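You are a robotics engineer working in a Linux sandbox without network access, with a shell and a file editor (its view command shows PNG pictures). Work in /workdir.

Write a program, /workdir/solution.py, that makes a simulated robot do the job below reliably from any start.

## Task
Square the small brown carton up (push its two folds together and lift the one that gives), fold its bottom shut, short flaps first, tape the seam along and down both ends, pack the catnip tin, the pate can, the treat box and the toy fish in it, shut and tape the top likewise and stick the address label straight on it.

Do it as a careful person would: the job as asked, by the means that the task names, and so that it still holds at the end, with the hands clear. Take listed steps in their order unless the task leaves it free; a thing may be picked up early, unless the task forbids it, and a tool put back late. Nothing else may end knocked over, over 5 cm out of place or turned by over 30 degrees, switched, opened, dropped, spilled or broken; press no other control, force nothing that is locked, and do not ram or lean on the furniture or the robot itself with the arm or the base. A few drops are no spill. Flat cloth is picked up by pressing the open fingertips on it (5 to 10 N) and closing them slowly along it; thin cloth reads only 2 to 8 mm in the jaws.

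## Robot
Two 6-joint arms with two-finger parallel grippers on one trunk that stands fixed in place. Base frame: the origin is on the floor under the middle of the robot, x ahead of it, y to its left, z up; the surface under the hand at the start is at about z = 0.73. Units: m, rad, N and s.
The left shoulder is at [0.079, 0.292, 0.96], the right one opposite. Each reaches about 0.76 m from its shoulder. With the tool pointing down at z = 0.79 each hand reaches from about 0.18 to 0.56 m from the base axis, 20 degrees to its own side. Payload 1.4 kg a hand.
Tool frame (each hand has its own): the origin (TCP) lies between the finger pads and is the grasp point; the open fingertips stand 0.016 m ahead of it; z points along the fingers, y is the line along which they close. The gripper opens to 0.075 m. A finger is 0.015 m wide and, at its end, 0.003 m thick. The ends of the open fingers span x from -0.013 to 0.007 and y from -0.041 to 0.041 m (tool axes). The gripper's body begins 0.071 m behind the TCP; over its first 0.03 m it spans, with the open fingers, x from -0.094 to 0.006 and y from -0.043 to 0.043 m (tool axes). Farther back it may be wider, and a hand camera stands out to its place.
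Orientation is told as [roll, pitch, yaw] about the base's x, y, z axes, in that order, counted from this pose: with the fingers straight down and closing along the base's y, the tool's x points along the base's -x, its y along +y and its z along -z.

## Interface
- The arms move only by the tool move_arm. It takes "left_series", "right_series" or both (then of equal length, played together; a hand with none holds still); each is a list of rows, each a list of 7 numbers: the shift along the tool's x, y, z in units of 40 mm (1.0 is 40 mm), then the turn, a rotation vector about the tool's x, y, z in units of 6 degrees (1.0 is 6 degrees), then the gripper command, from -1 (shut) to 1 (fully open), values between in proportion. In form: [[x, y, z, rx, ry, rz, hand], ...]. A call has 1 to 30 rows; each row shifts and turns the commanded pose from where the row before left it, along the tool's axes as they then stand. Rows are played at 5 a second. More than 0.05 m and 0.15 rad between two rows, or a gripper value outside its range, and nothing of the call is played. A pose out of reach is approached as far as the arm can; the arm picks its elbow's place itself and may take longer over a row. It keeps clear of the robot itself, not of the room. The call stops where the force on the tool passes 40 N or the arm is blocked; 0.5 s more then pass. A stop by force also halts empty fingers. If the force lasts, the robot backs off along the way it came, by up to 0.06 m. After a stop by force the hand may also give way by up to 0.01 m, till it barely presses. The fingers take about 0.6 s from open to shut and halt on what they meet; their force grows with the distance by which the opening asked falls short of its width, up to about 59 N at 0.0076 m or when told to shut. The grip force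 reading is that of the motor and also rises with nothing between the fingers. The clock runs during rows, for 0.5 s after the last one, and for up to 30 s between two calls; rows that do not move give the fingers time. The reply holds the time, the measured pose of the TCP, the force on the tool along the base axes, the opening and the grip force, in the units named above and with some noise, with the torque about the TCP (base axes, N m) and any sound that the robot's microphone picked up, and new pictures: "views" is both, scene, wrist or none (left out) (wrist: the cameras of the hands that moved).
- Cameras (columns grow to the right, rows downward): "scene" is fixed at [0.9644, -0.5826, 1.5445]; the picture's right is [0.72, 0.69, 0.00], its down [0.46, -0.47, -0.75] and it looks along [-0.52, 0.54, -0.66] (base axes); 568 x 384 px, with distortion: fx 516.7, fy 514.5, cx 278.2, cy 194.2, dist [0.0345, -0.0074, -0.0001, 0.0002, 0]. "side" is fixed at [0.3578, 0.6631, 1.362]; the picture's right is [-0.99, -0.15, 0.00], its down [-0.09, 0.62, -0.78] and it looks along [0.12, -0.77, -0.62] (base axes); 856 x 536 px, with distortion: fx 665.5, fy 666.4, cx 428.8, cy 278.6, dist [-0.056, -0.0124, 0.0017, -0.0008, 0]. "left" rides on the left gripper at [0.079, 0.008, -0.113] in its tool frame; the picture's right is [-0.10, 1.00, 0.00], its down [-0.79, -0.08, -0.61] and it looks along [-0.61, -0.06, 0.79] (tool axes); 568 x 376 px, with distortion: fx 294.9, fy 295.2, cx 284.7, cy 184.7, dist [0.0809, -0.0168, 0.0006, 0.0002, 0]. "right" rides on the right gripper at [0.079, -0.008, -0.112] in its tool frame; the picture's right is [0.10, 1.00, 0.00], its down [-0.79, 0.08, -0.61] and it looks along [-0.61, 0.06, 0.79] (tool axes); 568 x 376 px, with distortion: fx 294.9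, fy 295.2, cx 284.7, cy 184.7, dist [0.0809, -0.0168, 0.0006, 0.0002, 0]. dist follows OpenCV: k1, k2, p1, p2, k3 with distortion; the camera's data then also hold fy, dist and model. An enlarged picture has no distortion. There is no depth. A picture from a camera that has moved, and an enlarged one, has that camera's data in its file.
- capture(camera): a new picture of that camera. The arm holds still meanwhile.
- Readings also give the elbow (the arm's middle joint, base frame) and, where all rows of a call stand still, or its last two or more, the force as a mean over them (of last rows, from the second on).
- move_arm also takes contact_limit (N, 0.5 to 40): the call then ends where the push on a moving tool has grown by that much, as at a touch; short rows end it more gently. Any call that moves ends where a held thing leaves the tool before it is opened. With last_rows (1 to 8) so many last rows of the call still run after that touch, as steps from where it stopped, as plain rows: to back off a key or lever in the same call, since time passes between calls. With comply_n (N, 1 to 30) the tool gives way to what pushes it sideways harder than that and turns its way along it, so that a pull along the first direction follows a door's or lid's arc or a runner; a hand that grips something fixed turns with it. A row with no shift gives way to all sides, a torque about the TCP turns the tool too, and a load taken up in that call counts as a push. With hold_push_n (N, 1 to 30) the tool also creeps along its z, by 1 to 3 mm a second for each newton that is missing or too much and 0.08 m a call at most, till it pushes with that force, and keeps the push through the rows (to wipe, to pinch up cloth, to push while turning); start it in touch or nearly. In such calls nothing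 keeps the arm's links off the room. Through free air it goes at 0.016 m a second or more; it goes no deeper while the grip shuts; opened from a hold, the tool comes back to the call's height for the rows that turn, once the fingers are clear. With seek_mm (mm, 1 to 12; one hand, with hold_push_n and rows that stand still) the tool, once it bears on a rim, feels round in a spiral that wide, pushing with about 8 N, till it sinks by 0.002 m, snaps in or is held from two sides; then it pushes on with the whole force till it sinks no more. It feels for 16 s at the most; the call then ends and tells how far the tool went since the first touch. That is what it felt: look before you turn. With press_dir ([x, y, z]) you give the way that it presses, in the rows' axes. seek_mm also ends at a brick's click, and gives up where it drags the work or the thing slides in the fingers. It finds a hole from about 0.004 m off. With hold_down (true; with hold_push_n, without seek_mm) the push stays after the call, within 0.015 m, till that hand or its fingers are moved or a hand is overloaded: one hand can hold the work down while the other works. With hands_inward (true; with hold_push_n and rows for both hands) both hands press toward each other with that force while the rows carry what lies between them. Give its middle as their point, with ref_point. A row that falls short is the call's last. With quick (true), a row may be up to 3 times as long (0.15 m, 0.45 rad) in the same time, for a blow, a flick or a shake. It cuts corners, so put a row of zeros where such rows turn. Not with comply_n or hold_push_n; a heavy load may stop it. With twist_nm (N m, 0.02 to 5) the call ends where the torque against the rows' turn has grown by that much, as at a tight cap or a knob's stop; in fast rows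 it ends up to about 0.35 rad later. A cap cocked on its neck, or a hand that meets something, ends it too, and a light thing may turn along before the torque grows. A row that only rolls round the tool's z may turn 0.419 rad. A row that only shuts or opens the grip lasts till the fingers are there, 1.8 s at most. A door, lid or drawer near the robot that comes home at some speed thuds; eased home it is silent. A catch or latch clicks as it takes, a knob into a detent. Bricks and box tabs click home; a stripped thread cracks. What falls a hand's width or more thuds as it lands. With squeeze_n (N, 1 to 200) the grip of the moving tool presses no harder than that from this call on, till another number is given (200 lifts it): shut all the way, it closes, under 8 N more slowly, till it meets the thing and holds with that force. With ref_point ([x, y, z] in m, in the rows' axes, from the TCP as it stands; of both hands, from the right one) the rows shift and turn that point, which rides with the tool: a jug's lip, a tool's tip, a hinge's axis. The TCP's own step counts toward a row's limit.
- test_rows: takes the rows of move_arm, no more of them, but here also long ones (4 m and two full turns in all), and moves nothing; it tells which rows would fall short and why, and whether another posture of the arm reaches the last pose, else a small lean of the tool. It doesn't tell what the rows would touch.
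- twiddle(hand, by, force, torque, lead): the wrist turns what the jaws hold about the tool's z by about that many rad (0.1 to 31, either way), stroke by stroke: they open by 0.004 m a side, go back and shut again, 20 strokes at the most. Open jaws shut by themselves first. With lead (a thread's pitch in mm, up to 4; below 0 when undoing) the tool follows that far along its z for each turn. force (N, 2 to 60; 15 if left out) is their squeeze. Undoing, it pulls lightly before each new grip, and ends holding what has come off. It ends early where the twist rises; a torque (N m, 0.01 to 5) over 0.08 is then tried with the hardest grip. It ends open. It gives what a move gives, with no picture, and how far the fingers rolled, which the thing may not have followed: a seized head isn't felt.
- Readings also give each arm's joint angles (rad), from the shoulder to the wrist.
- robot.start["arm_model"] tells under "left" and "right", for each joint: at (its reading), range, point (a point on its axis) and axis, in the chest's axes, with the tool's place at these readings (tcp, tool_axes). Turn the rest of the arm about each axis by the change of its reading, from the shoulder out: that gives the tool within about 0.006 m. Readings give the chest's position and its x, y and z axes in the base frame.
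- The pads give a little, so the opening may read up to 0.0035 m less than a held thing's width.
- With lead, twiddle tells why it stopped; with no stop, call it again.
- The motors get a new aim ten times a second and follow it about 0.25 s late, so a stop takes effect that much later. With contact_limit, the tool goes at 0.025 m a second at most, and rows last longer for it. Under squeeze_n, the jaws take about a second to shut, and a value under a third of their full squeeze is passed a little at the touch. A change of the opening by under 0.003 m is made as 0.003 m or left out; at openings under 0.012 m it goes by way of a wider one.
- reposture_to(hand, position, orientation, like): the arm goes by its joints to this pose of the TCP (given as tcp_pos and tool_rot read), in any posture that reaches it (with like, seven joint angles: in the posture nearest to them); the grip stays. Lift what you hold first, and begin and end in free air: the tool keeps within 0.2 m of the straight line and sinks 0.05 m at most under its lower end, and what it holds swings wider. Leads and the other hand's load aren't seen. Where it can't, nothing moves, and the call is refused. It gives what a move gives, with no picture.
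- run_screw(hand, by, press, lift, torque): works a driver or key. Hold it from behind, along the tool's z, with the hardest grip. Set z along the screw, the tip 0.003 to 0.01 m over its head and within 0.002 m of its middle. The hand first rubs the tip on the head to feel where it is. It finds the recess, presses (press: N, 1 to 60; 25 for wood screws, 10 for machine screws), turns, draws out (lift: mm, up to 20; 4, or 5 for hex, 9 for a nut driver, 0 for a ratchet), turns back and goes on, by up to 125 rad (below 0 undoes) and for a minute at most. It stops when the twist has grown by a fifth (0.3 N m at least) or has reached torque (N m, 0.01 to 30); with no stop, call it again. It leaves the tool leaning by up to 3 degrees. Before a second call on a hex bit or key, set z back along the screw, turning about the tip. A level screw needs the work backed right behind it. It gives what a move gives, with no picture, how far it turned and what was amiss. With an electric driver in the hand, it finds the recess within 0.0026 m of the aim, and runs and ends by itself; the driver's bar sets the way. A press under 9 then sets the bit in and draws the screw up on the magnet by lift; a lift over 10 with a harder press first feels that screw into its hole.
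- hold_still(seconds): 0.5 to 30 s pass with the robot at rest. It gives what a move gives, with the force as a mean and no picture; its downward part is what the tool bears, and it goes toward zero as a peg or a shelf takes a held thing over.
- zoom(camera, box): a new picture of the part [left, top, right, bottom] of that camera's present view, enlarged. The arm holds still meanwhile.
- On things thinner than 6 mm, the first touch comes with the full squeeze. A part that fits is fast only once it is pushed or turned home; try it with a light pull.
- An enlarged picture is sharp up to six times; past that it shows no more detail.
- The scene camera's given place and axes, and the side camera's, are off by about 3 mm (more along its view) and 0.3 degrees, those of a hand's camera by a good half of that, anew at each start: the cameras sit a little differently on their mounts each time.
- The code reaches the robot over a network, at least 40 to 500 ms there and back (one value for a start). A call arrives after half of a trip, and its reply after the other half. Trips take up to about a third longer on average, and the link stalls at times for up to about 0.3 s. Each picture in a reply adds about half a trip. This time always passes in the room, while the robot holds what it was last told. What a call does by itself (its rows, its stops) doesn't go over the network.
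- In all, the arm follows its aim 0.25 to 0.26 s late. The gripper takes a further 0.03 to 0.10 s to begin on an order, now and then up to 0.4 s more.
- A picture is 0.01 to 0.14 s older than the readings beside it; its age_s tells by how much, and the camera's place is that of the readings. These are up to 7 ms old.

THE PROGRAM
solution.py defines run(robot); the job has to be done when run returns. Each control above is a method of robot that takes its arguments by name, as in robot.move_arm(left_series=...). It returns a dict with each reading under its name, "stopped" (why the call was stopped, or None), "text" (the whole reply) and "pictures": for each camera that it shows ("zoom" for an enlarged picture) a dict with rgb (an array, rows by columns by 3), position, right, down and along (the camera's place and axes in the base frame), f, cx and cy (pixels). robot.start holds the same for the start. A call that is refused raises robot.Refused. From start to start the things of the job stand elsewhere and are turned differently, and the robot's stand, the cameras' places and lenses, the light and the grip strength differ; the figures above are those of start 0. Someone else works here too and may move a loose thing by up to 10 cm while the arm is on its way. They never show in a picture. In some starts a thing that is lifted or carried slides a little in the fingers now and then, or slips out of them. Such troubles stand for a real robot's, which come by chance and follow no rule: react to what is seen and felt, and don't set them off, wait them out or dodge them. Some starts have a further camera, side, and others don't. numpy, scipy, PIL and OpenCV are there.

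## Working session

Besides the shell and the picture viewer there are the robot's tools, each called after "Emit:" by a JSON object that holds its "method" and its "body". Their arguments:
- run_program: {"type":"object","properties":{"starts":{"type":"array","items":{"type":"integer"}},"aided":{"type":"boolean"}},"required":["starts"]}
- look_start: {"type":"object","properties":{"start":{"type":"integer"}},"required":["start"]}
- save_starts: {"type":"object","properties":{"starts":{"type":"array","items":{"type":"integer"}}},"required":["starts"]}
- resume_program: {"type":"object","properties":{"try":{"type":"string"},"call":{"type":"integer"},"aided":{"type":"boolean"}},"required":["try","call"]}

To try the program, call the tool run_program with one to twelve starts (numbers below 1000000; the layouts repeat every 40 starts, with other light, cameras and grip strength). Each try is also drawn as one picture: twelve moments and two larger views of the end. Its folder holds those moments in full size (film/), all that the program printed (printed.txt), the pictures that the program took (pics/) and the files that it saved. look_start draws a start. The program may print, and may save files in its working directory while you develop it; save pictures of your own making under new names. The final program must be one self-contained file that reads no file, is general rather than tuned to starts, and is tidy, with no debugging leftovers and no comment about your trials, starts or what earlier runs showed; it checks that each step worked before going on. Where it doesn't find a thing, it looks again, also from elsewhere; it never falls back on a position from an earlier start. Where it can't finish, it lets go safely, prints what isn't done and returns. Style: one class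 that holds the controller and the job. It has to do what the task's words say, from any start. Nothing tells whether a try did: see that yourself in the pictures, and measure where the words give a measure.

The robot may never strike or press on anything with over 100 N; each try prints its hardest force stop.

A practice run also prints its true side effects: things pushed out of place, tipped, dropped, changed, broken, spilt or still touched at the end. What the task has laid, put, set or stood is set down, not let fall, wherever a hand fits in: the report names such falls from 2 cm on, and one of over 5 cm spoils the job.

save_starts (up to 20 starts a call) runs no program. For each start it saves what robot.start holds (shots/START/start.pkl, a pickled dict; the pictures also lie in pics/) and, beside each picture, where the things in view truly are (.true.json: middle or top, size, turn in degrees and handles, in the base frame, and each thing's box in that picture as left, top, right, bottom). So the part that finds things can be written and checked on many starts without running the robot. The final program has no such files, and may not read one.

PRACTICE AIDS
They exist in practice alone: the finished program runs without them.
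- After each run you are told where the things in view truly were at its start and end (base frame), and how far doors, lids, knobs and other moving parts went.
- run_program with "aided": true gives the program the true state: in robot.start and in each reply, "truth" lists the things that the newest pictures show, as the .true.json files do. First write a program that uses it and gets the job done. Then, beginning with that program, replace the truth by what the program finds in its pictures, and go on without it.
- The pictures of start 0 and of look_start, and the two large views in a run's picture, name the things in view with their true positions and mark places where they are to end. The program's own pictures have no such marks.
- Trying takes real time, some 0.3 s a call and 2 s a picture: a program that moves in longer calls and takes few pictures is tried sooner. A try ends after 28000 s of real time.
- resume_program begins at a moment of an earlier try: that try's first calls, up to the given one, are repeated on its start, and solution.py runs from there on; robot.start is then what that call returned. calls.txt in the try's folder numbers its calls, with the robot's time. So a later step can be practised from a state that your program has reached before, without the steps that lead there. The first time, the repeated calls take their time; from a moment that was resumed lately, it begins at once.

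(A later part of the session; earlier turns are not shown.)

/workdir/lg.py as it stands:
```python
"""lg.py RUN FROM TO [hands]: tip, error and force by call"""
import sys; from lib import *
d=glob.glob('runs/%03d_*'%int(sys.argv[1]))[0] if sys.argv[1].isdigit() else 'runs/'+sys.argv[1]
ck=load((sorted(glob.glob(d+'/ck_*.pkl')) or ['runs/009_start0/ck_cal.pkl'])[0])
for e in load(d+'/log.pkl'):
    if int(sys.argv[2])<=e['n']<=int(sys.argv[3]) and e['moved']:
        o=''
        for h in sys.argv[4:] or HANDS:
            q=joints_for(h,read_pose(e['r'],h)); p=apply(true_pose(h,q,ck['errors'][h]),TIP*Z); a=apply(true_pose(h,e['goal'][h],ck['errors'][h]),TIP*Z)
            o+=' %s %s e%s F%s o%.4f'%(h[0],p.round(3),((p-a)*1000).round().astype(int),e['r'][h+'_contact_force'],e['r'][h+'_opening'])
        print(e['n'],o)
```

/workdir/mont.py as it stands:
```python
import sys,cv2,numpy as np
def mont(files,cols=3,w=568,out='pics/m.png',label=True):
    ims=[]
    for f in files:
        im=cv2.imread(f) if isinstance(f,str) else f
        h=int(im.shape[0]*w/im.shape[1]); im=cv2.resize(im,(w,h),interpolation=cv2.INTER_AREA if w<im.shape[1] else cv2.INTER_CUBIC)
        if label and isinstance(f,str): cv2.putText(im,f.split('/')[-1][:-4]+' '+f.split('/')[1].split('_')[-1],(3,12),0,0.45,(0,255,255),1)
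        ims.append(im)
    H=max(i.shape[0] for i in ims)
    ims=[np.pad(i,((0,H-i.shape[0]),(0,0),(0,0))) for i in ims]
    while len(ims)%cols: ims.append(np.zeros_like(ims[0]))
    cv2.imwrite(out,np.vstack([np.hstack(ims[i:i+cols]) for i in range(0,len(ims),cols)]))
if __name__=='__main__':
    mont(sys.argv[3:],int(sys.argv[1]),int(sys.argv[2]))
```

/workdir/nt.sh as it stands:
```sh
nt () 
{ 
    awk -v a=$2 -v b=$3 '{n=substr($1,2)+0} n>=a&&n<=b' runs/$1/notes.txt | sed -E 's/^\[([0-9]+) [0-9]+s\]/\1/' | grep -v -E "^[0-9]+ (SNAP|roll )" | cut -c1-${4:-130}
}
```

```bash
cd /workdir && cat src/80_tape.py; grep -n "def roller_pose\|def run_at\|def gun_pose\|def gun_grasp\|def seam_" -A14 src/10_geometry.py
```

```text
    # ------------------------------------------------------------ taping

    def take_gun(self, grasp):
        self.opening[LEFT] = 0.05
        self.pick_up(LEFT, GUN, grasp)

    def lay_gun(self, T):
        """See to it that the gun lies at T."""
        def is_there():
            distance, angle = apart(self.things[GUN] @ pose(ROLL), T @ pose(ROLL))
            return distance < 0.015 and angle < 0.12

        def plan(tilt):
            return [*hovering(self.things[GUN] @ gun_grasp(False, tilt)), *hovering(T @ gun_grasp(False, tilt))]

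        def carry():
            self.take_gun(gun_grasp(False, *self.pick(LEFT, plan, (0.3, 0.15, 0.45, 0), but=(GUN,), enough=0.4)))
            self.put_down(LEFT, T)
            self.see(GUN, LEFT)

        self.achieve(is_there, carry, park=False)

    def turn_gun(self):
        """Lay the gun across the mat's left edge, where the hand can grip it either way round."""
        self.opening[LEFT] = 0.05

        def rest(ahead, yaw):
            return level(self.front + ahead, self.side - 0.065, MAT + GUN_HEIGHT, yaw) @ pose(-ROLL)

        self.gun_rest = rest(*self.pick(LEFT, lambda *p: [T for flipped in (False, True) for T in hovering(rest(*p) @ gun_grasp(flipped))],
                                        (0.08, 0.11, 0.14, 0.17), np.arange(-1.9, -0.6, 0.1), but=(GUN,), enough=0.7))
        self.lay_gun(self.gun_rest)

    def taping_plan(self, K, least=-np.inf):
        """How easily the carton at K is taped, and where the right hand holds it: first on the seam, then beside it."""
        seam, boxes = K @ SEAM, self.boxes(CARTON, GUN, *SIZE)
        _, grasp = self.carried.get(LEFT, (GUN, gun_grasp(True)))
        poses = [seam @ gun_at(run)[0] @ grasp for run in (-TAPE_RUN, -CORNER, HANDOVER, 0.03, CORNER, TAPE_RUN)]
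        with self.as_if_holding(LEFT, GUN, grasp):
            ease = self.ease(LEFT, poses, boxes, least=least)
            if ease <= least:
                return ease, []
            arms = [self.balls(LEFT, self.posture(LEFT, T)) for T in poses]
        holds = []
        for opening, passing, choices in ((0.04, arms[2:], ((0, 0.03, -0.03), (-0.06,), (1.3, 1.57, 1.05), (0.8, 0.95, 0.6))),
                                          (FULL_OPENING, arms[:3], ((0.055, 0.04), (0,), (0.8, 0.96, 1.1, 1.22), (0.8, 0.95)))):
            self.opening[RIGHT] = opening
            rating, picks = self.best(lambda least, *p: self.ease(RIGHT, hovering(seam @ press_pose(*p), 0.02), boxes, passing, least),
                                      *choices, enough=0.8)
            ease, holds = min(ease, rating), [picks] + holds
        return ease, holds

    def taping_ease(self, K, least):
        return self.taping_plan(K, least)[0]

    def shut_long_flaps(self, seam, hold):
        """Press both long flaps down, with a finger on each. Uneven fingers show that one lies on the other's edge."""
        def at(picks, up):
            return shifted(seam @ press_pose(*picks), up * Z)

        gap = FLAP / 2 * (np.sin(self.flaps[0, 0]) - np.sin(self.flaps[0, 2]))
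        astride = self.pick(RIGHT, lambda *picks: [at(picks, 0.018), at(picks, 0.07)], (hold[0], 0.02, 0), (gap,),
                            (0.3, 0.5, 0.8), (hold[3], 0.95, 1.1), but=(CARTON,), enough=0.3)
        self.reach(RIGHT, at(astride, 0.07))
        for attempt in range(3):
            if attempt:
                del self.push[RIGHT]
                self.move(0.06, right=[at(hold, 0.02), at(astride, 0.02)])
            self.move(right=at(astride, 0.045))
            for picks, up, force in ((astride, 0.03, 4), (astride, 0.018, 8), (hold, 0.018, 8), (hold, 0.008, 11), (hold, 0, 14)):
                self.push[RIGHT] = -force * Z, TIP * Z
                self.move(0.08, right=at(picks, up))
                self.err("shut", RIGHT)  #dev
            if abs(self.here(RIGHT)[2, 1]) * FULL_OPENING < 0.0015:
                break
        require(abs(self.lag(RIGHT)[2]) < 0.018, "the long flaps do not close")

    def roller_place(self, seam):
        return apply(inverse(seam) @ self.here(LEFT) @ inverse(self.carried[LEFT][1]), ROLLER)

    def roll(self, seam, *runs):
        """Roll the gun over these stations, lightly round a corner. Tape that unwinds is heard to rip."""
        grasp, sounds = self.carried[LEFT][1], ""
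        roller = apply(inverse(grasp), ROLLER)
        for run in runs:
            (T, normal), place = gun_at(run), self.roller_place(seam)
            past = vec(min(run, run_at(place) + 0.02), run) - np.sign(run) * CORNER
            press, drive = np.interp(past, ROUND_CORNER, ROLLER_PRESS).min(), np.interp(past[0], ROUND_CORNER, ROLLER_DRIVE)
            self.push[LEFT] = seam[:3, :3] @ (drive * np.cross(Y, normal) - press * normal), roller
            aside = apply(inverse(seam) @ self.aim(LEFT), roller)[1] - place[1] / 2
            proud = (place - apply(T, ROLLER)) @ normal * (press > 5)
            self.move(0.04, left=seam @ shifted(T, np.clip(aside * Y + proud * normal, -0.02, 0.02)) @ grasp)
            sounds += str(self.reply.get("heard"))
            self.note("roll", round(run * 1000), (1000 * self.roller_place(seam)).round(), self.reply.get("heard")); sounds += "rip" * MOCK  #dev
            require(abs(run) > 0.163 or "snap" not in str(self.reply.get("heard")), "the tape has torn")
            require(-0.045 < run_at(self.roller_place(seam)) - run < 0.09, "the roller has left its way")
        self.check_hold(LEFT)
        require("rip" in sounds, "the tape does not stick")
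        require(run_at(self.roller_place(seam)) > runs[-1] - 0.018, "the roller is stuck")

    def tape_seam(self):
        """Hold the long flaps down and run the gun up the near end, along the seam and down the far end."""
        self.taped = False
        self.see_carton()
        if self.flaps[0, LONG::2].min() > 1.2:
            self.flaps[0, LONG::2], self.carton_seen = 1.3, False
            self.see_carton()
        if self.flaps[0, LONG::2].max() < 1.2:
            self.bring_carton(self.taping_ease, *TAPING_PLACE)
        if apart(self.things[GUN], self.gun_rest)[0] > 0.03:
            self.lay_gun(self.gun_rest)
        self.take_gun(gun_grasp(True))
        seam = self.carton_frame(X) @ SEAM
        self.reach(LEFT, seam @ shifted(gun_at(-CORNER)[0], vec(-0.035, 0.09, 0.07)) @ gun_grasp(True))
        self.see_gun_in_hand()
        self.see_carton()
        require(apart(seam, self.things[CARTON] @ SEAM)[0] < 0.02, "the carton is not where it was")
        seam, grasp = self.things[CARTON] @ SEAM, self.carried[LEFT][1]
        ease, (first, second) = self.taping_plan(self.things[CARTON])
        self.note("pick", "tape", round(ease, 2), first, second)  #dev

        def hold(picks, up=0.0):
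            return shifted(seam @ press_pose(*picks), up * Z)

        def gun(run, off, up=0.0, tilt=None):
            T, normal = gun_at(run, tilt)
            return seam @ shifted(T, off * normal + up * Z) @ grasp

        self.shut_long_flaps(seam, first)
        self.move(left=[gun(-TAPE_RUN, 0.02, 0.09), gun(-TAPE_RUN, 0.012)])
        self.settle(LEFT, point=apply(inverse(grasp), ROLLER), within=0.003, tries=3)
        self.push[LEFT] = 2.5 * seam[:3, 0], apply(inverse(grasp), ROLLER)
        self.move(0.02, left=gun(-TAPE_RUN, 0))
        near, far = ROUND_CORNER - CORNER, ROUND_CORNER + CORNER
        self.roll(seam, -TAPE_RUN, -0.168, -0.158, *near[:2])
        self.roll(seam, *near[2:], -0.064, HANDOVER)

        del self.push[RIGHT]
        self.opening[RIGHT] = 0.04
        self.move(0.08, right=[hold(first, 0.03), hold(second, 0.03)])
        self.push[RIGHT] = -13 * Z, TIP * Z
        self.move(0.04, right=hold(second))
        self.flaps[0, LONG::2] = SQUARE
        self.remember(CARTON, self.things[CARTON])
        self.roll(seam, -0.03, -0.005, 0.02, 0.04, 0.06, 0.075, far[0])
        self.roll(seam, *far[1:], 0.168, TAPE_RUN)

        self.push[LEFT] = -2 * seam[:3, 0], apply(inverse(grasp), ROLLER)
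        for tilt in (0.67, 0.59, 0.51, 0.43, 0.35):
            self.move(0.04, left=gun(TAPE_RUN, 0, tilt=tilt))
            if "snap" in str(self.reply.get("heard")):
                break
        self.note("cut", tilt, self.reply.get("heard"))  #dev
        del self.push[LEFT]
        self.move(0.06, left=[gun(TAPE_RUN, 0.02, 0, tilt), gun(TAPE_RUN, 0.02, 0.09, tilt)])
        self.push.clear()
        self.move(right=hold(second, 0.03))
        self.taped = True

    def tape_end(self):
        self.taped = False
        self.achieve(lambda: self.taped and self.see_tape(), self.tape_seam)
136:def gun_grasp(flipped, tilt=0.0):
137-    """Tool pose in the gun's frame; flipped, the camera is toward the roller. The fingers `tilt` toward the roller."""
138-    return pose((0.05 if flipped else 0.026 + 0.045 * tilt, 0, -0.009), rot(-tilt * Y) @ DOWN @ rot(flipped * np.pi * Z))
139-
140-
141-def gun_at(run, tilt=None):
142-    """The gun's pose in the seam's frame once its roller has `run` so far past the middle, and the normal there.
143-
144-    The handle tilts ahead toward the far end, so that the blade keeps off the tape.
145-    """
146-    turn = np.sign(run) * np.clip((abs(run) - SEAM_END) / ROLLER_RADIUS, 0, SQUARE)
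147-    normal = vec(np.sin(turn), 0, np.cos(turn))
148-    touch = vec(np.clip(run, -SEAM_END, SEAM_END), 0, min(0, SEAM_END + ROLLER_RADIUS * SQUARE - abs(run)))
149-    R = rot((tilt or np.interp(run, (0, 0.1), (0.1, 0.88))) * Y) @ np.stack([-Z, -X, Y], 1)
150-    return pose(touch + ROLLER_RADIUS * normal - R @ ROLLER, R), normal
--
153:def run_at(place):
154-    """How far a roller at this place in the seam's frame has come along its way."""
155-    return np.sign(place[0]) * (min(abs(place[0]), CORNER) + max(0, 0.009 - place[2]))
156-
157-
158-def label_grasp(skew, pitch, flip):
159-    """Tool pose in the label's frame that pinches its free end, or a corner there if the fingers are skewed."""
160-    tip = vec(-0.015, -0.026 * np.clip(skew / 0.6, -1, 1), 0)
161-    return pose(-0.028 * X, rot(pitch * Y)) @ tool(tip, heading(skew), flip * Z) @ pose(0.002 * X)
162-
163-
164-def press_pose(along, across, bearing, tilt):
165-    """Tool pose in the seam's frame with both fingertips on the carton's top."""
166-    return level(along, across, 0, bearing) @ tool(0 * Z, X * np.sin(tilt) - Z * np.cos(tilt), Y)
167-
```

```bash
cd /workdir && cat w/m4.py; python3 w/m4.py 069
```

```text
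import sys,glob,re
K=int(sys.argv[2]) if len(sys.argv)>2 else 10; K0=int(sys.argv[3]) if len(sys.argv)>3 else 0
for f in sorted(glob.glob('runs/%s_start*/notes.txt'%sys.argv[1])):
    cur=[]; hd=''
    def fl():
        if cur: print(f.split('start')[1][:-10].rjust(3),hd,' '.join(cur[K0:K])); cur.clear()
    for l in open(f):
        m=re.search(r'roll (-?\d+) \[\s*(\S+)\.\s+(\S+)\.\s+(\S+)\.\] (.*)',l)
        if m: cur.append('%s,%s,%s%s'%(m[2],m[3],m[4],{'None':'','rip':'r'}.get(m[5],'<'+m[5]+'>')))
        elif 'see grip' in l: fl(); hd=' '.join(l.split()[-2:])
        elif 'grip true' in l: hd+=' t'+re.sub(r'\s+','',l.split('true')[1].split('seen')[0]).replace('.',',')
        elif 'TROUBLE' in l and cur: cur.append('TROUBLE'); fl()
        elif ' cut ' in l: cur.append(l.split('] ')[1].strip())
    fl()
 24 0.5 1.2 -120,-1,-47r -120,1,-43 -120,2,-34r -119,2,-27 -118,-1,-14 -116,-5,6 -100,0,12 -89,3,11 -85,-1,12r -79,-1,12
 24 0.45 1.2 -120,-6,-41r -120,2,-35 -119,6,-32 -119,4,-23 -117,2,-13r -115,-8,9 -99,-0,13r -89,6,11 -84,0,11r -80,-1,12
 28 0.37 8.1 -121,4,-55 -119,-1,-47 -120,-0,-38 -119,0,-29 -119,-3,-14 TROUBLE
 28 0.47 0.6 -118,1,-54r -117,2,-46 -118,3,-39r -117,3,-28 -116,-2,-16 -112,-8,7 -96,0,11 -86,4,10 -83,2,11r -77,-1,11r
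 28 0.46 3.1 -120,0,-50 -116,6,-49 -112,11,-45 -110,11,-42 -110,10,-36 TROUBLE
 28 0.48 1.9 -135,-2,-46 -132,7,-47 -134,7,-42 -133,7,-36 -133,6,-27 TROUBLE
 28 0.51 0.6 -100,3,-48 -90,3,-45 -90,4,-37 -90,5,-31 -99,-6,-10 TROUBLE
 30 0.46 1.9 -120,4,-55 -119,1,-50r -120,1,-40 -119,-1,-29r -118,-3,-17 -117,-8,5 -100,-2,13 -88,1,14 -85,-1,15r -78,0,15r
 30 0.42 1.9 -118,3,-53r -117,2,-47 -117,1,-37r -117,1,-27 -115,-6,-10 -113,-8,7 -99,1,12 -89,4,10 -85,-1,10r -79,-1,11r
 32 0.47 0.6 -123,3,-53 -120,-4,-40 -115,-3,-30 -109,-0,-24r -107,-1,-10 -105,-3,5 -93,1,12 -83,5,9 -77,-0,9r -72,-1,9
 32 0.43 1.2 -120,1,-55r -119,1,-47 -120,1,-38r -119,1,-28 -118,-1,-15 -115,-6,3 -99,-1,11 -90,3,9r -85,-0,10 -77,-1,10r
 32 0.49 1.2 -120,-5,-41r -120,1,-36 -121,5,-30 -119,3,-20r -119,2,-14 -114,-5,7 -98,-2,14 -89,5,11 -84,1,11r -78,-1,11r
 34 0.46 1.9 -122,2,-52r -123,2,-49 -122,1,-39r -122,1,-31 -122,-1,-19r -114,-7,7 -94,-1,11 -85,2,12 -81,-1,12r -73,0,12
 34 0.53 0.6 -120,2,-52r -119,-0,-42r -120,-1,-32 -120,-2,-20r -119,-1,-10 -115,-5,8 -101,0,14 -90,4,11 -87,1,12r -82,-1,12
 36 0.51 0.6 -119,6,-60 -117,0,-50r -118,-0,-44 -118,-0,-35r -117,-4,-20 -116,-8,2 -100,-2,10r -88,1,11 -85,-1,11 -79,-1,11r
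 36 0.47 3.1 -119,0,-48r -118,1,-45 -118,2,-36r -118,2,-28 -116,-1,-13r -113,-8,7 -98,-0,13 -89,5,9 -84,0,10r -79,-1,10r
 37 0.51 0.0 -118,1,-49r -118,2,-47 -118,3,-39r -117,3,-30 -117,-0,-17 -115,-9,7 -99,-1,12 -90,3,9 -88,-0,10r -84,-1,10
 37 0.53 7.5 -120,2,-51 -118,2,-47 -119,-0,-38 -118,-0,-28 -116,-2,-14 TROUBLE
 37 0.5 3.1 -120,2,-51r -119,2,-46 -119,2,-38r -119,2,-29 -117,-3,-15 -115,-9,9 -98,-1,14 -89,4,10 -86,-1,11r -81,-1,11r
 38 0.54 1.2 -120,7,-61 -119,2,-52r -120,1,-47 -118,-2,-34r -118,-3,-20 -118,-6,-4 -101,-4,10 -89,-1,11 -83,-2,12r -76,-1,12
 38 0.5 1.2 -119,-6,-43 -119,1,-37r -119,5,-31 -118,5,-23 -116,1,-13 -114,-6,8 -98,1,12r -86,3,11 -81,-1,12r -72,0,12
 60 0.37 12.5 -120,-2,-49 -120,3,-46 -120,4,-41 -119,3,-29 -118,-0,-18 TROUBLE
 60 0.5 0.0 -118,1,-50r -117,3,-48 -117,3,-41r -117,0,-30 -116,-1,-17 -114,-8,4 -97,-1,10 -87,1,10 -83,-1,11r -76,1,11r
 60 0.53 0.0 -119,3,-51r -118,2,-44 -118,1,-34r -118,0,-24 -116,-3,-13 -116,-4,4 -99,-0,12 -90,3,10r -84,-1,11 -77,-2,11r
 61 0.54 0.6 -120,1,-50r -119,2,-46 -119,2,-39r -119,3,-30 -118,0,-17 -114,-9,6 -98,-2,13 -90,4,10r -89,2,11 -84,-1,10
 63 0.46 0.6 -121,2,-55r -120,-0,-46 -121,-1,-37r -120,-0,-26 -120,-0,-17r -117,-7,6 -99,0,11 -89,3,10 -84,-2,10r -77,-0,11
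 63 0.49 0.0 -121,4,-56<rip, snap, rip> -119,-1,-44<snap, rip> -120,-1,-35 -120,-1,-24 -120,-1,-14r -115,-7,9 -99,-0,15 -91,5,10 -85,0,11r -80,-0,11r
 79 0.46 5.6 -122,-1,-48 -122,1,-43 -121,2,-35r -122,2,-27 -121,2,-18r -114,-5,5 -94,-1,13 -83,3,12 -79,0,13r -70,-0,13
 79 0.5 1.2 -137,-0,-52 -137,2,-46 -136,3,-38 -136,3,-30 -136,6,-27 TROUBLE
```

```bash
cd /workdir && . ./nt.sh; nt 069_start79 676 816 170; ls runs/069_start79/*.jpg | grep -v "/w_"
```

```text
679 see carton 0.72 [0.405 0.045 0.784] yaw 24 up 1 shear 90 [ 49. 102.  53.  99.]
680 DONE fold_long_flaps real 2318 cpu 163
680 pick place 0.83 False [0.4  0.04] 0.4 now 0.83
682 see tape gun 0.69 [0.218 0.591] -58 
692 see grip 0.5 1.2
693 pick tape 0.83 [0.06, 0, 1.1, 0.95] [0, -0.06, 1.3, 0.95]
693 pick right 1 [0.06, -0.0, 0.3, 0.95]
696 shut right tip [0.455 0.064 0.864] err mm [-1.3 -1.7 -3.2] deg [-1.   0.3 -0.2] F [-0.3, -1.0, 5.4] open 0.075
697 shut right tip [0.454 0.062 0.851] err mm [-2.5 -3.9 -3.9] deg [-1.   0.2 -0.1] F [-0.8, -0.3, 9.4] open 0.075
698 shut right tip [0.465 0.056 0.85 ] err mm [  9.1 -11.1  -5.3] deg [-2.3  0.1 -3.7] F [-2.9, -1.1, 7.4] open 0.075
699 shut right tip [0.463 0.058 0.849] err mm [ 7.9 -9.4  3.8] deg [-1.3 -0.3 -2.5] F [-1.7, -2.9, 15.4] open 0.075
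700 shut right tip [0.463 0.058 0.847] err mm [ 7.8 -9.1 10. ] deg [-0.8 -0.6 -2.1] F [-4.7, -4.8, 20.5] open 0.075
710 TROUBLE the tape does not stick require < roll < tape_seam < achieve
722 see carton 0.75 [0.418 0.023 0.784] yaw 58 up 1 shear 90 [ 48. 103.  54.  99.]
722 pick place 0.14 False [ 0.4  -0.02] 0.55 now -1.93
722 pick shift 1 [1, 0, 'left', 4, 1]
736 see carton 0.76 [ 0.394 -0.01   0.784] yaw 32 up 1 shear 90 [ 48. 104.  55.  96.]
736 pick shift 1 [1, 0, 'left', 4, 1]
750 see carton 0.75 [ 0.393 -0.011  0.784] yaw 31 up 1 shear 90 [ 48. 104.  55.  97.]
750 pick shift 1 [1, 0, 'left', 4, 1]
762 see carton 0.75 [ 0.397 -0.015  0.784] yaw 29 up 1 shear 90 [ 48. 104.  55.  97.]
762 pick shift 1 [1, 0, 'left', 4, 1]
774 see carton 0.75 [ 0.399 -0.016  0.784] yaw 30 up 1 shear 90 [ 48. 104.  55.  96.]
776 see tape gun 0.7 [0.216 0.592] -58 
784 TEXT stopped in row 14 (left hand): the held thing left the tool; the commanded pose is now the measured one
785 TROUBLE the tape gun is not in the hand check_hold < send < send < travel < reach < tape_seam < achieve
791 see tape gun 0.78 [0.533 0.473] -117 
795 see carton 0.75 [ 0.399 -0.015  0.784] yaw 30 up 1 shear 90 [ 48. 104.  55.  96.]
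795 pick place 0.25 False [ 0.36 -0.06] 0.55 now -0.15
795 pick shift 1 [1, 0, 'left', 4, 1]
809 see carton 0.72 [ 0.354 -0.052  0.784] yaw 31 up 1 shear 90 [ 48. 104.  55.  96.]
809 pick left -1.34 [0]
809 TROUBLE the left arm has no room for its next move require < pick < carry < achieve
810 pick left -1.34 [0]
810 TROUBLE the left arm has no room for its next move require < pick < carry < achieve
811 pick left -1.34 [0]
811 TROUBLE the left arm has no room for its next move require < pick < carry < achieve
812 pick left -1.34 [0]
812 TROUBLE the left arm has no room for its next move require < pick < carry < achieve
813 pick left -1.34 [0]
813 TROUBLE the left arm has no room for its next move require < pick < carry < achieve
814 pick left -1.34 [0]
814 TROUBLE the left arm has no room for its next move require < pick < carry < achieve
815 FAIL line 2555, in troubled < line 2447, in achieve < line 2164, in lay_gun < line 2254, in tape_seam < line 2444, in achieve < line 2305, in tape_end < line 2700, in
815 end left tip [0.352 0.224 1.27 ] err mm [-0.5  0.1 -1.5] deg [0.1 0.  0.2] F [-0.2, -0.5, -1.9] open 0.0
815 end right tip [ 0.363 -0.236  1.265] err mm [ 1.2 -1.4 -3.2] deg [-0.1  0.3  0. ] F [-0.7, 0.7, -0.1] open 0.0
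runs/069_start79/s0065_trouble_side.jpg
runs/069_start79/s0172_pinch_side.jpg
runs/069_start79/s0174_mid_side.jpg
runs/069_start79/s0176_up_side.jpg
runs/069_start79/s0206_fold1_side.jpg
runs/069_start79/s0216_fold2_side.jpg
runs/069_start79/s0233_crease_side.jpg
runs/069_start79/s0285_fold1_side.jpg
runs/069_start79/s0299_fold2_side.jpg
runs/069_start79/s0382_hang_side.jpg
runs/069_start79/s0394_pinch_side.jpg
runs/069_start79/s0396_mid_side.jpg
runs/069_start79/s0398_up_side.jpg
runs/069_start79/s0421_spread_side.jpg
runs/069_start79/s0436_spread_side.jpg
runs/069_start79/s0462_in_side.jpg
runs/069_start79/s0487_in_side.jpg
runs/069_start79/s0506_trouble_side.jpg
runs/069_start79/s0547_in_side.jpg
runs/069_start79/s0569_in_side.jpg
runs/069_start79/s0601_fold1_side.jpg
runs/069_start79/s0611_fold2_side.jpg
runs/069_start79/s0627_crease_side.jpg
runs/069_start79/s0662_fold1_side.jpg
runs/069_start79/s0673_fold2_side.jpg
runs/069_start79/s0711_trouble_side.jpg
runs/069_start79/s0786_trouble_side.jpg
runs/069_start79/s0810_trouble_side.jpg
runs/069_start79/s0811_trouble_side.jpg
runs/069_start79/s0812_trouble_side.jpg
runs/069_start79/s0813_trouble_side.jpg
runs/069_start79/s0814_trouble_side.jpg
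runs/069_start79/s0815_trouble_side.jpg
runs/069_start79/s0817_end_scene.jpg
runs/069_start79/s0818_end_side.jpg
```

```bash
cd /workdir && cat src/65_seeing.py src/60_looking.py
```

```text
    # ------------------------------------------------------------ seeing where things are

    def screens(self, *but):
        """The faces of the tall things, which may hide others."""
        faces = [face for name in (CARD, FEEDER) if name in self.things and name not in but
                 for face in posed(self.things[name], looks_of(name))]
        if CARTON in self.things and CARTON not in but:
            faces += carton_looks(self.things[CARTON], self.shear, self.flaps)
        return faces

    def tiles(self, near, radius, height, yaws):
        """Guesses 0.1 m apart that cover the table within this radius."""
        steps = np.arange(-8, 9) * 0.1
        spots = [np.add(near[:2], step) for step in itertools.product(steps, steps) if np.hypot(*step) <= radius]
        return [level(x, y, height, yaw) for x, y in spots for yaw in yaws
                if self.front - 0.05 < x < self.front + 0.6 and -0.8 < y < self.side + 0.05]

    def search(self, name, pictures, near, radius, stances=(np.eye(4),)):
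        """Whether these pictures show a thing within this radius; if so, it is remembered."""
        yaws = SQUARE * np.arange({TIN: len(stances), CAN: len(stances), BOX: 2, CARD: 1}.get(name, 4))
        guesses = self.tiles(near, radius, MAT + GUN_HEIGHT * (name == GUN), yaws)
        return self.recognise(name, pictures, guesses, 0.05, SQUARE / 2, stances=stances)

    def recognise(self, name, pictures, guesses, reach, turn, needed=RECOGNISED, stances=(np.eye(4),)):
        def fit(stance):
            turns = name not in ROUND or is_on_edge(stance)
            score, T = locate(pictures, posed(stance, looks_of(name)), guesses, reach, turn * turns, self.screens(name), taken)
            if len(stances) > 1: self.note("stance", round(score, 2))  #dev
            return score - 0.02 * is_on_edge(stance), T @ stance

        taken = [self.things[other][:3, 3] for other in ROUND if other != name and other in self.things]
        score, T = max(map(fit, stances), key=lambda fit: fit[0])
        self.note("see", name, round(score, 2), T[:2, 3], round(np.degrees(yaw_of(T))), "EDGE" * is_on_edge(T))  #dev
        if score > needed:
            self.remember(name, T)
            if name == FEEDER:
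                self.remember(LABEL, T @ ON_FEEDER)
        return score > needed

    def survey(self):
        """Calibrate, and find the mat's edges and everything on it."""
        pictures = self.calibrate()
        xs, ys = np.arange(0.05, 0.8, 0.004), np.arange(-0.6, 0.8, 0.004)
        plane = np.stack(np.broadcast_arrays(xs[:, None], ys, MAT), -1)
        mat = sum(cv2.remap(mat_mask(p["rgb"]) & ~p["hidden"], np.float32(project(p, plane)), None, cv2.INTER_NEAREST)
                  for p in pictures) >= 2
        self.front, self.side = xs[mat.sum(1) > 60].min(), ys[mat.sum(0) > 25].max()
        self.solids["table"] = [(pose((self.front + 0.415, self.side - 0.725, MAT - 0.02)), vec(0.44, 0.735, 0.02))]
        self.note("mat", self.front, self.side); self.record("survey", None, pictures)  #dev
        middle = vec(self.front + 0.25, self.side - 0.35, MAT)
        for name in (CARD, FEEDER, GUN, *SIZE):
            if not self.search(name, pictures, middle, 0.55):
                self.find(name, middle)
        self.gun_home = self.things[GUN]
        self.find_carton(pictures, middle, [(ON_LONG_WALL, self.shear)])

    def see(self, name, hand):
        """Look at a thing from where the hand is, and go looking for it if it is not there."""
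        pictures, opening = [self.look(hand)], self.opening[hand]
        self.record("see", name, pictures)  #dev
        if not self.recognise(name, pictures, [self.things[name]], 0.012, 0.25):
            self.find(name, self.things[name][:3, 3])
            self.park(OTHER[hand])
            self.opening[hand] = opening

    def find(self, name, near):
        """Look for a thing round the place where it should be, in the carton if that is open, and all over the table."""
        inside = [(apply(self.things[CARTON], -0.02 * Z), 0.06)] if self.flaps[0].max() < -0.2 else []
        table = [(vec(self.front + 0.2, self.side - aside, MAT), 0.12) for aside in (0.65, 0.9, 1.15, 0.4, 0.15)]
        pictures = []
        for spot, radius in [(near, 0.12), *inside, (near, 0.12), *table]:
            pictures.append(self.look_at(spot, radius, screens=self.screens(name), earlier=pictures))
            self.record("find", name, pictures)  #dev
            if self.search(name, pictures, spot, 0.15 if len(pictures) == 1 else 0.3, stances_of(name)):
                return
        raise RuntimeError(f"the {name} is nowhere to be seen")

    def see_carton(self):
        """Bring the carton's pose and shape up to date."""
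        if not self.carton_seen:
            pictures, K = self.views(), self.things[CARTON]
            self.pictures = pictures
            self.record("carton", None, pictures)  #dev
            bases = {(stance, half): K @ level(0, 0, 0, half * np.pi) @ inverse(stance_pose(stance, self.shear, self.flaps))
                     for stance in STANCES for half in (0, 1)}
            stance, half = max(bases, key=lambda key: bases[key][2, 2] - 0.01 * key[1])
            guess = level(*K[:2, 3], MAT, yaw_of(bases[stance, half]))
            fit = fit_carton(pictures, [guess], 0.1, 0.5, stance, self.shear, np.roll(self.flaps, 2 * half, axis=1), self.screens(CARTON))
            confirmed = self.carried and fit[0] > GLIMPSED and np.less(apart(K, fit[1]), (0.008, 0.07)).all()
            if not confirmed and not self.accept_carton(CERTAIN, *fit):
                shapes = [(stance, SQUARE) for stance in STANCES] + [(ON_LONG_WALL, shear) for shear in (FLAT, 0.5, 1.0)]
                self.find_carton(pictures, K[:3, 3], shapes[:1 if self.flaps.min() > 1.2 else 4 if self.flaps.max() > 1.5 else 7])
        self.carton_seen = True
        return True

    def find_carton(self, pictures, near, shapes):
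        """Try these stances and shears all round a place, with further pictures until the fit is good."""
        guesses = self.tiles(near, 0.3, MAT, SQUARE * np.arange(4))
        for needed in np.linspace(CERTAIN, RECOGNISED, 3):
            fit = max((fit_carton(pictures, guesses, 0.05, SQUARE / 2, *shape, self.flaps, self.screens(CARTON))
                       for shape in shapes), key=lambda fit: fit[0])
            if self.accept_carton(needed, *fit):
                return
            self.pictures = pictures = [*pictures, self.look_at(fit[1][:3, 3] if fit[0] > 0.4 else near, 0.2, earlier=pictures)]
        raise RuntimeError("the carton is not recognised")

    def accept_carton(self, needed, score, K, shear, flaps):
        self.note("see carton", round(score, 2), K[:3, 3], "yaw %.0f up %.0f shear %.0f" % (np.degrees(yaw_of(K)), K[2, 2], np.degrees(shear)), np.degrees(flaps[0]).round())  #dev
        if score > needed:
            self.shear, self.flaps = shear, flaps
            self.remember(CARTON, K)
        return score > needed

    def see_tape(self):
        """Whether both long flaps are browner near the seam than farther out, all along it."""
        self.see_carton()
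        spots = apply(self.things[CARTON] @ SEAM, list(itertools.product(np.linspace(-0.09, 0.09, 10), (-0.012, 0.012), (0,))))
        beside = spots + np.outer(np.resize((-0.04, 0.04), len(spots)), self.things[CARTON][:3, 1])
        contrast = np.array([brownness(picture, spots) - brownness(picture, beside) for picture in self.pictures])
        self.note("tape", *[(100 * np.nan_to_num(c)).astype(int) for c in contrast])  #dev
        return (contrast > 0.07).any(0).mean() > 0.75

    def see_label(self):
        """Whether the label lies on the carton's top."""
        self.see_carton()
        guesses = [self.things[CARTON] @ SEAM @ pose((x, y, 0)) for x in (-0.03, 0.03) for y in (-0.03, 0.03)]
        return self.recognise(LABEL, self.pictures, guesses, 0.03, 0.5, CERTAIN + 0.05)

    def label_waits(self):
        """Whether the label lies on its feeder."""
        T = self.things[FEEDER] @ ON_FEEDER
        pictures = [self.look_at(T[:3, 3], 0.08, self.screens(FEEDER))]
        self.record("label", None, pictures)  #dev
        self.park(*HANDS)
        return self.recognise(LABEL, pictures, [T], 0.02, 0.3, CERTAIN)

    def see_gun_in_hand(self):
        """The gun may have swivelled between the pads under its own weight."""
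        pads = pose(self.carried[LEFT][1][:3, 3], rot(SQUARE * X))
        pictures, guess = [self.look(LEFT)], self.here(LEFT) @ inverse(self.carried[LEFT][1]) @ pads
        self.record("grip", guess, pictures)  #dev
        faces = posed(inverse(pads), looks_of(GUN))
        score, T = max((align(pictures, faces, guess @ pose(slide * X), 0, 0.25, 0.001, ())
                        for slide in np.linspace(-0.004, 0.004, 9)), key=lambda fit: fit[0])
        self.note("see grip", round(score, 2), np.degrees(apart(guess, T)[1]).round(1))  #dev
        if score > GLIMPSED and apart(guess, T)[1] > 0.085:
            self.carried[LEFT] = GUN, pads @ inverse(T) @ self.here(LEFT)

    # ------------------------------------------------------------ looking and calibrating

    def look(self, hand):
        """A picture of a hand's camera with its true pose and the part that the arms hide."""
        self.stay(hand, views="wrist")
        picture = dict(self.reply["pictures"][hand], pose=self.here(hand) @ self.mount[hand], tint=self.tint[hand])
        own, other = placed(self.here(hand), hand_balls(hand, self.jaws(hand))), self.balls(OTHER[hand])
        picture["hidden"] = hidden_by(picture, [own[:18:2], own[1:18:2], own[12:29], *np.split(other, (HAND_BALLS, -LINK_BALLS, -2))])
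        picture["id"] = hand, self.robot.shots[hand]  #dev
        return picture

    def views(self):
        """A picture from each free hand, parked and with its fingers shut."""
        free = [hand for hand in HANDS if hand not in self.carried]
        self.park(*free)
        self.opening.update(dict.fromkeys(free, 0.0))
        return [self.look(hand) for hand in free]

    def look_at(self, middle, radius, screens=(), earlier=()):
        """A picture of a level disc from where a free hand sees it best, and from elsewhere than the earlier ones."""
        points, boxes = np.vstack([middle, oval(*middle, radius, radius)]), self.boxes()
        free = [hand for hand in HANDS if hand not in self.carried]
        self.opening.update(dict.fromkeys(free, 0.0))
        arms = {hand: [self.balls(OTHER[hand])] for hand in free}

        def rate(least, hand, q):
            T = chain(hand, q * MIRROR[hand])[0]
            camera = T @ self.mount[hand]
            eye = camera[:3, 3]
            worth = (0.3 + unit(eye - middle)[2]) / (0.6 + np.linalg.norm(eye - middle))
            worth *= min([1] + [np.linalg.norm(eye - picture["pose"][:3, 3]) / 0.12 for picture in earlier])
            if worth > least:
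                seen = in_view(dict(self.lens[hand], pose=camera), points)
                worth *= np.mean(seen & ~covered(eye, points, screens) if worth * seen.mean() ** 2 > least else seen) ** 2
            return worth if worth <= least or self.ease(hand, [T], boxes, arms[hand], 0.7) > 0.7 else -np.inf

        _, (hand, q) = self.best(rate, free, np.random.default_rng(len(earlier)).uniform(*LOOKING_RANGE, (3000, 6)), enough=np.inf)
        self.travel(hand, self.solve(hand, chain(hand, q * MIRROR[hand])[0]))
        return self.look(hand)

    def calibrate(self):
        """Look over the bench from many postures and fit each arm's errors to the mat's grid."""
        self.opening = {h: 0.0 for h in HANDS}
        sights, pictures = {h: [] for h in HANDS}, {h: [] for h in HANDS}
        for left, right in zip([*SURVEY, PARKED], [*SURVEY[::-1], PARKED]):
            self.turn_joints(left=left, right=right * MIRROR[RIGHT])
            for hand in HANDS:
                self.lens[hand] = picture = self.look(hand)
                pictures[hand].append((self.joints(hand), picture))
                found = left is not PARKED and pose_on_grid(picture, picture["pose"], self.here(hand)[:3, 3])
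                if found:
                    sights[hand].append((self.joints(hand), *found))
        require(min(map(len, sights.values())) >= 4, "the mat's grid is not seen well enough to calibrate the arms")
        self.fit_arms(sights)
        for hand in HANDS:
            mat = np.median(np.vstack([p["rgb"][mat_mask(p["rgb"]) > 0] for _, p in pictures[hand]]), axis=0)
            self.tint[hand] = np.float32(MAT_TINT * mat[1] / mat)
        return [dict(picture, pose=true_pose(h, q, self.errors[h]) @ self.mount[h], tint=self.tint[h])
                for h in HANDS for q, picture in pictures[h]]

    def fit_arms(self, sights):
        slips = [(camera @ inverse(self.mount[h]) - chain(h, q)[0])[:2, 3] for h in HANDS for q, camera, _ in sights[h]]
        self.grid_shift = np.r_[np.angle(np.exp(2j * np.pi / GRID * np.array(slips)).sum(0)) * GRID / (2 * np.pi), 0]
        for hand in HANDS:
            self.errors[hand], self.mount[hand] = fit_arm(hand, sights[hand], self.mount[hand], self.grid_shift)
            self.note("calibration", hand, len(sights[hand]), (self.errors[hand] * 1000).round(), self.grid_shift, np.array([np.linalg.norm(wrap((true_pose(hand, q, self.errors[hand]) - c @ inverse(self.mount[hand]))[:3, 3], GRID)) * 1000 for q, c, _ in sights[hand]]).round(1))  #dev
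```

```bash
cd /workdir && d=runs/069_start79; python3 mont.py 3 600 $d/s0673_fold2_side.jpg $d/s0711_trouble_side.jpg $d/s0786_trouble_side.jpg $d/s0810_trouble_side.jpg $d/s0817_end_scene.jpg; python3 lg.py 069_start79 693 712 | cut -c1-200
```

```text
693  l [0.226 0.035 1.102] e[-1  0  0] F[0.9, -0.6, -1.5] o0.0219 r [ 0.36  -0.234  1.268] e[-2  0  0] F[0.7, 0.7, 0.6] o0.0000
694  l [0.226 0.035 1.102] e[-1  0  0] F[0.8, -0.2, -1.0] o0.0219 r [0.452 0.068 0.905] e[-4  2 -1] F[0.1, -0.6, 1.8] o0.0750
695  l [0.226 0.035 1.102] e[-1  0  0] F[0.7, -0.5, -1.0] o0.0219 r [0.451 0.065 0.878] e[-5 -1 -4] F[0.0, 0.6, 0.8] o0.0750
696  l [0.226 0.035 1.102] e[-1  0  0] F[1.2, -0.8, -1.2] o0.0219 r [0.452 0.064 0.86 ] e[-4 -2 -6] F[-0.3, -1.0, 5.4] o0.0750
697  l [0.226 0.035 1.102] e[-1  0  0] F[0.9, -0.3, -2.6] o0.0219 r [0.45  0.061 0.846] e[-6 -5 -9] F[-0.8, -0.3, 9.4] o0.0750
698  l [0.226 0.035 1.102] e[-1  0  0] F[1.2, -0.2, -2.4] o0.0219 r [0.464 0.053 0.846] e[  9 -14  -9] F[-2.9, -1.1, 7.4] o0.0750
699  l [0.226 0.035 1.102] e[-1  0  0] F[0.9, -0.9, -1.7] o0.0219 r [0.462 0.054 0.843] e[  7 -13  -2] F[-1.7, -2.9, 15.4] o0.0750
700  l [0.226 0.035 1.102] e[-1  0  0] F[2.2, 0.1, -2.0] o0.0219 r [0.462 0.054 0.84 ] e[  6 -14   3] F[-4.7, -4.8, 20.5] o0.0750
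701  l [ 0.281 -0.035  0.959] e[ -1   4 -15] F[-1.0, 0.2, -2.0] o0.0219 r [0.462 0.054 0.839] e[  6 -14   3] F[-2.7, -4.9, 20.5] o0.0750
702  l [ 0.279 -0.038  0.975] e[-3  0  2] F[0.4, -0.4, -6.6] o0.0219 r [0.465 0.057 0.836] e[  9 -11  -1] F[-0.1, -1.8, 17.3] o0.0750
703  l [ 0.28  -0.038  0.976] e[-2  1  2] F[-3.7, 1.5, -2.8] o0.0219 r [0.465 0.057 0.836] e[  9 -10  -1] F[-0.3, -2.4, 17.6] o0.0750
704  l [ 0.281 -0.037  0.975] e[-1  2  2] F[-4.6, 1.4, -2.7] o0.0219 r [0.465 0.057 0.836] e[  9 -10  -1] F[0.1, -2.2, 16.9] o0.0750
705  l [ 0.286 -0.036  0.974] e[-7 -2  1] F[-7.3, 0.5, -2.0] o0.0219 r [0.465 0.057 0.836] e[  9 -10  -1] F[-0.3, -1.5, 17.9] o0.0750
706  l [ 0.279 -0.041  0.975] e[1 0 1] F[-2.0, -2.2, -6.8] o0.0219 r [0.466 0.058 0.837] e[11 -9  0] F[0.7, -1.6, 17.4] o0.0750
707  l [ 0.279 -0.04   0.981] e[ 1  1 -1] F[-3.7, -2.7, -9.2] o0.0219 r [0.466 0.058 0.837] e[11 -9  0] F[0.9, -1.3, 16.9] o0.0750
708  l [ 0.28  -0.04   0.989] e[ 1  2 -4] F[-2.8, -2.5, -9.0] o0.0219 r [0.466 0.058 0.837] e[11 -9  0] F[0.6, -1.2, 16.6] o0.0750
709  l [ 0.28  -0.041  0.997] e[ 0  2 -5] F[-3.1, -1.3, -8.9] o0.0219 r [0.466 0.059 0.837] e[11 -9  0] F[-0.1, -2.0, 16.5] o0.0750
710  l [ 0.287 -0.038  0.999] e[ -7   0 -14] F[-4.8, -3.9, -9.5] o0.0219 r [0.467 0.06  0.836] e[11 -8 -1] F[0.0, -0.5, 15.9] o0.0750
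712  l [0.271 0.003 1.024] e[3 0 6] F[1.2, -2.7, -4.0] o0.0219 r [0.465 0.024 0.886] e[ 3 -1  3] F[2.7, 1.3, -0.1] o0.0750
```

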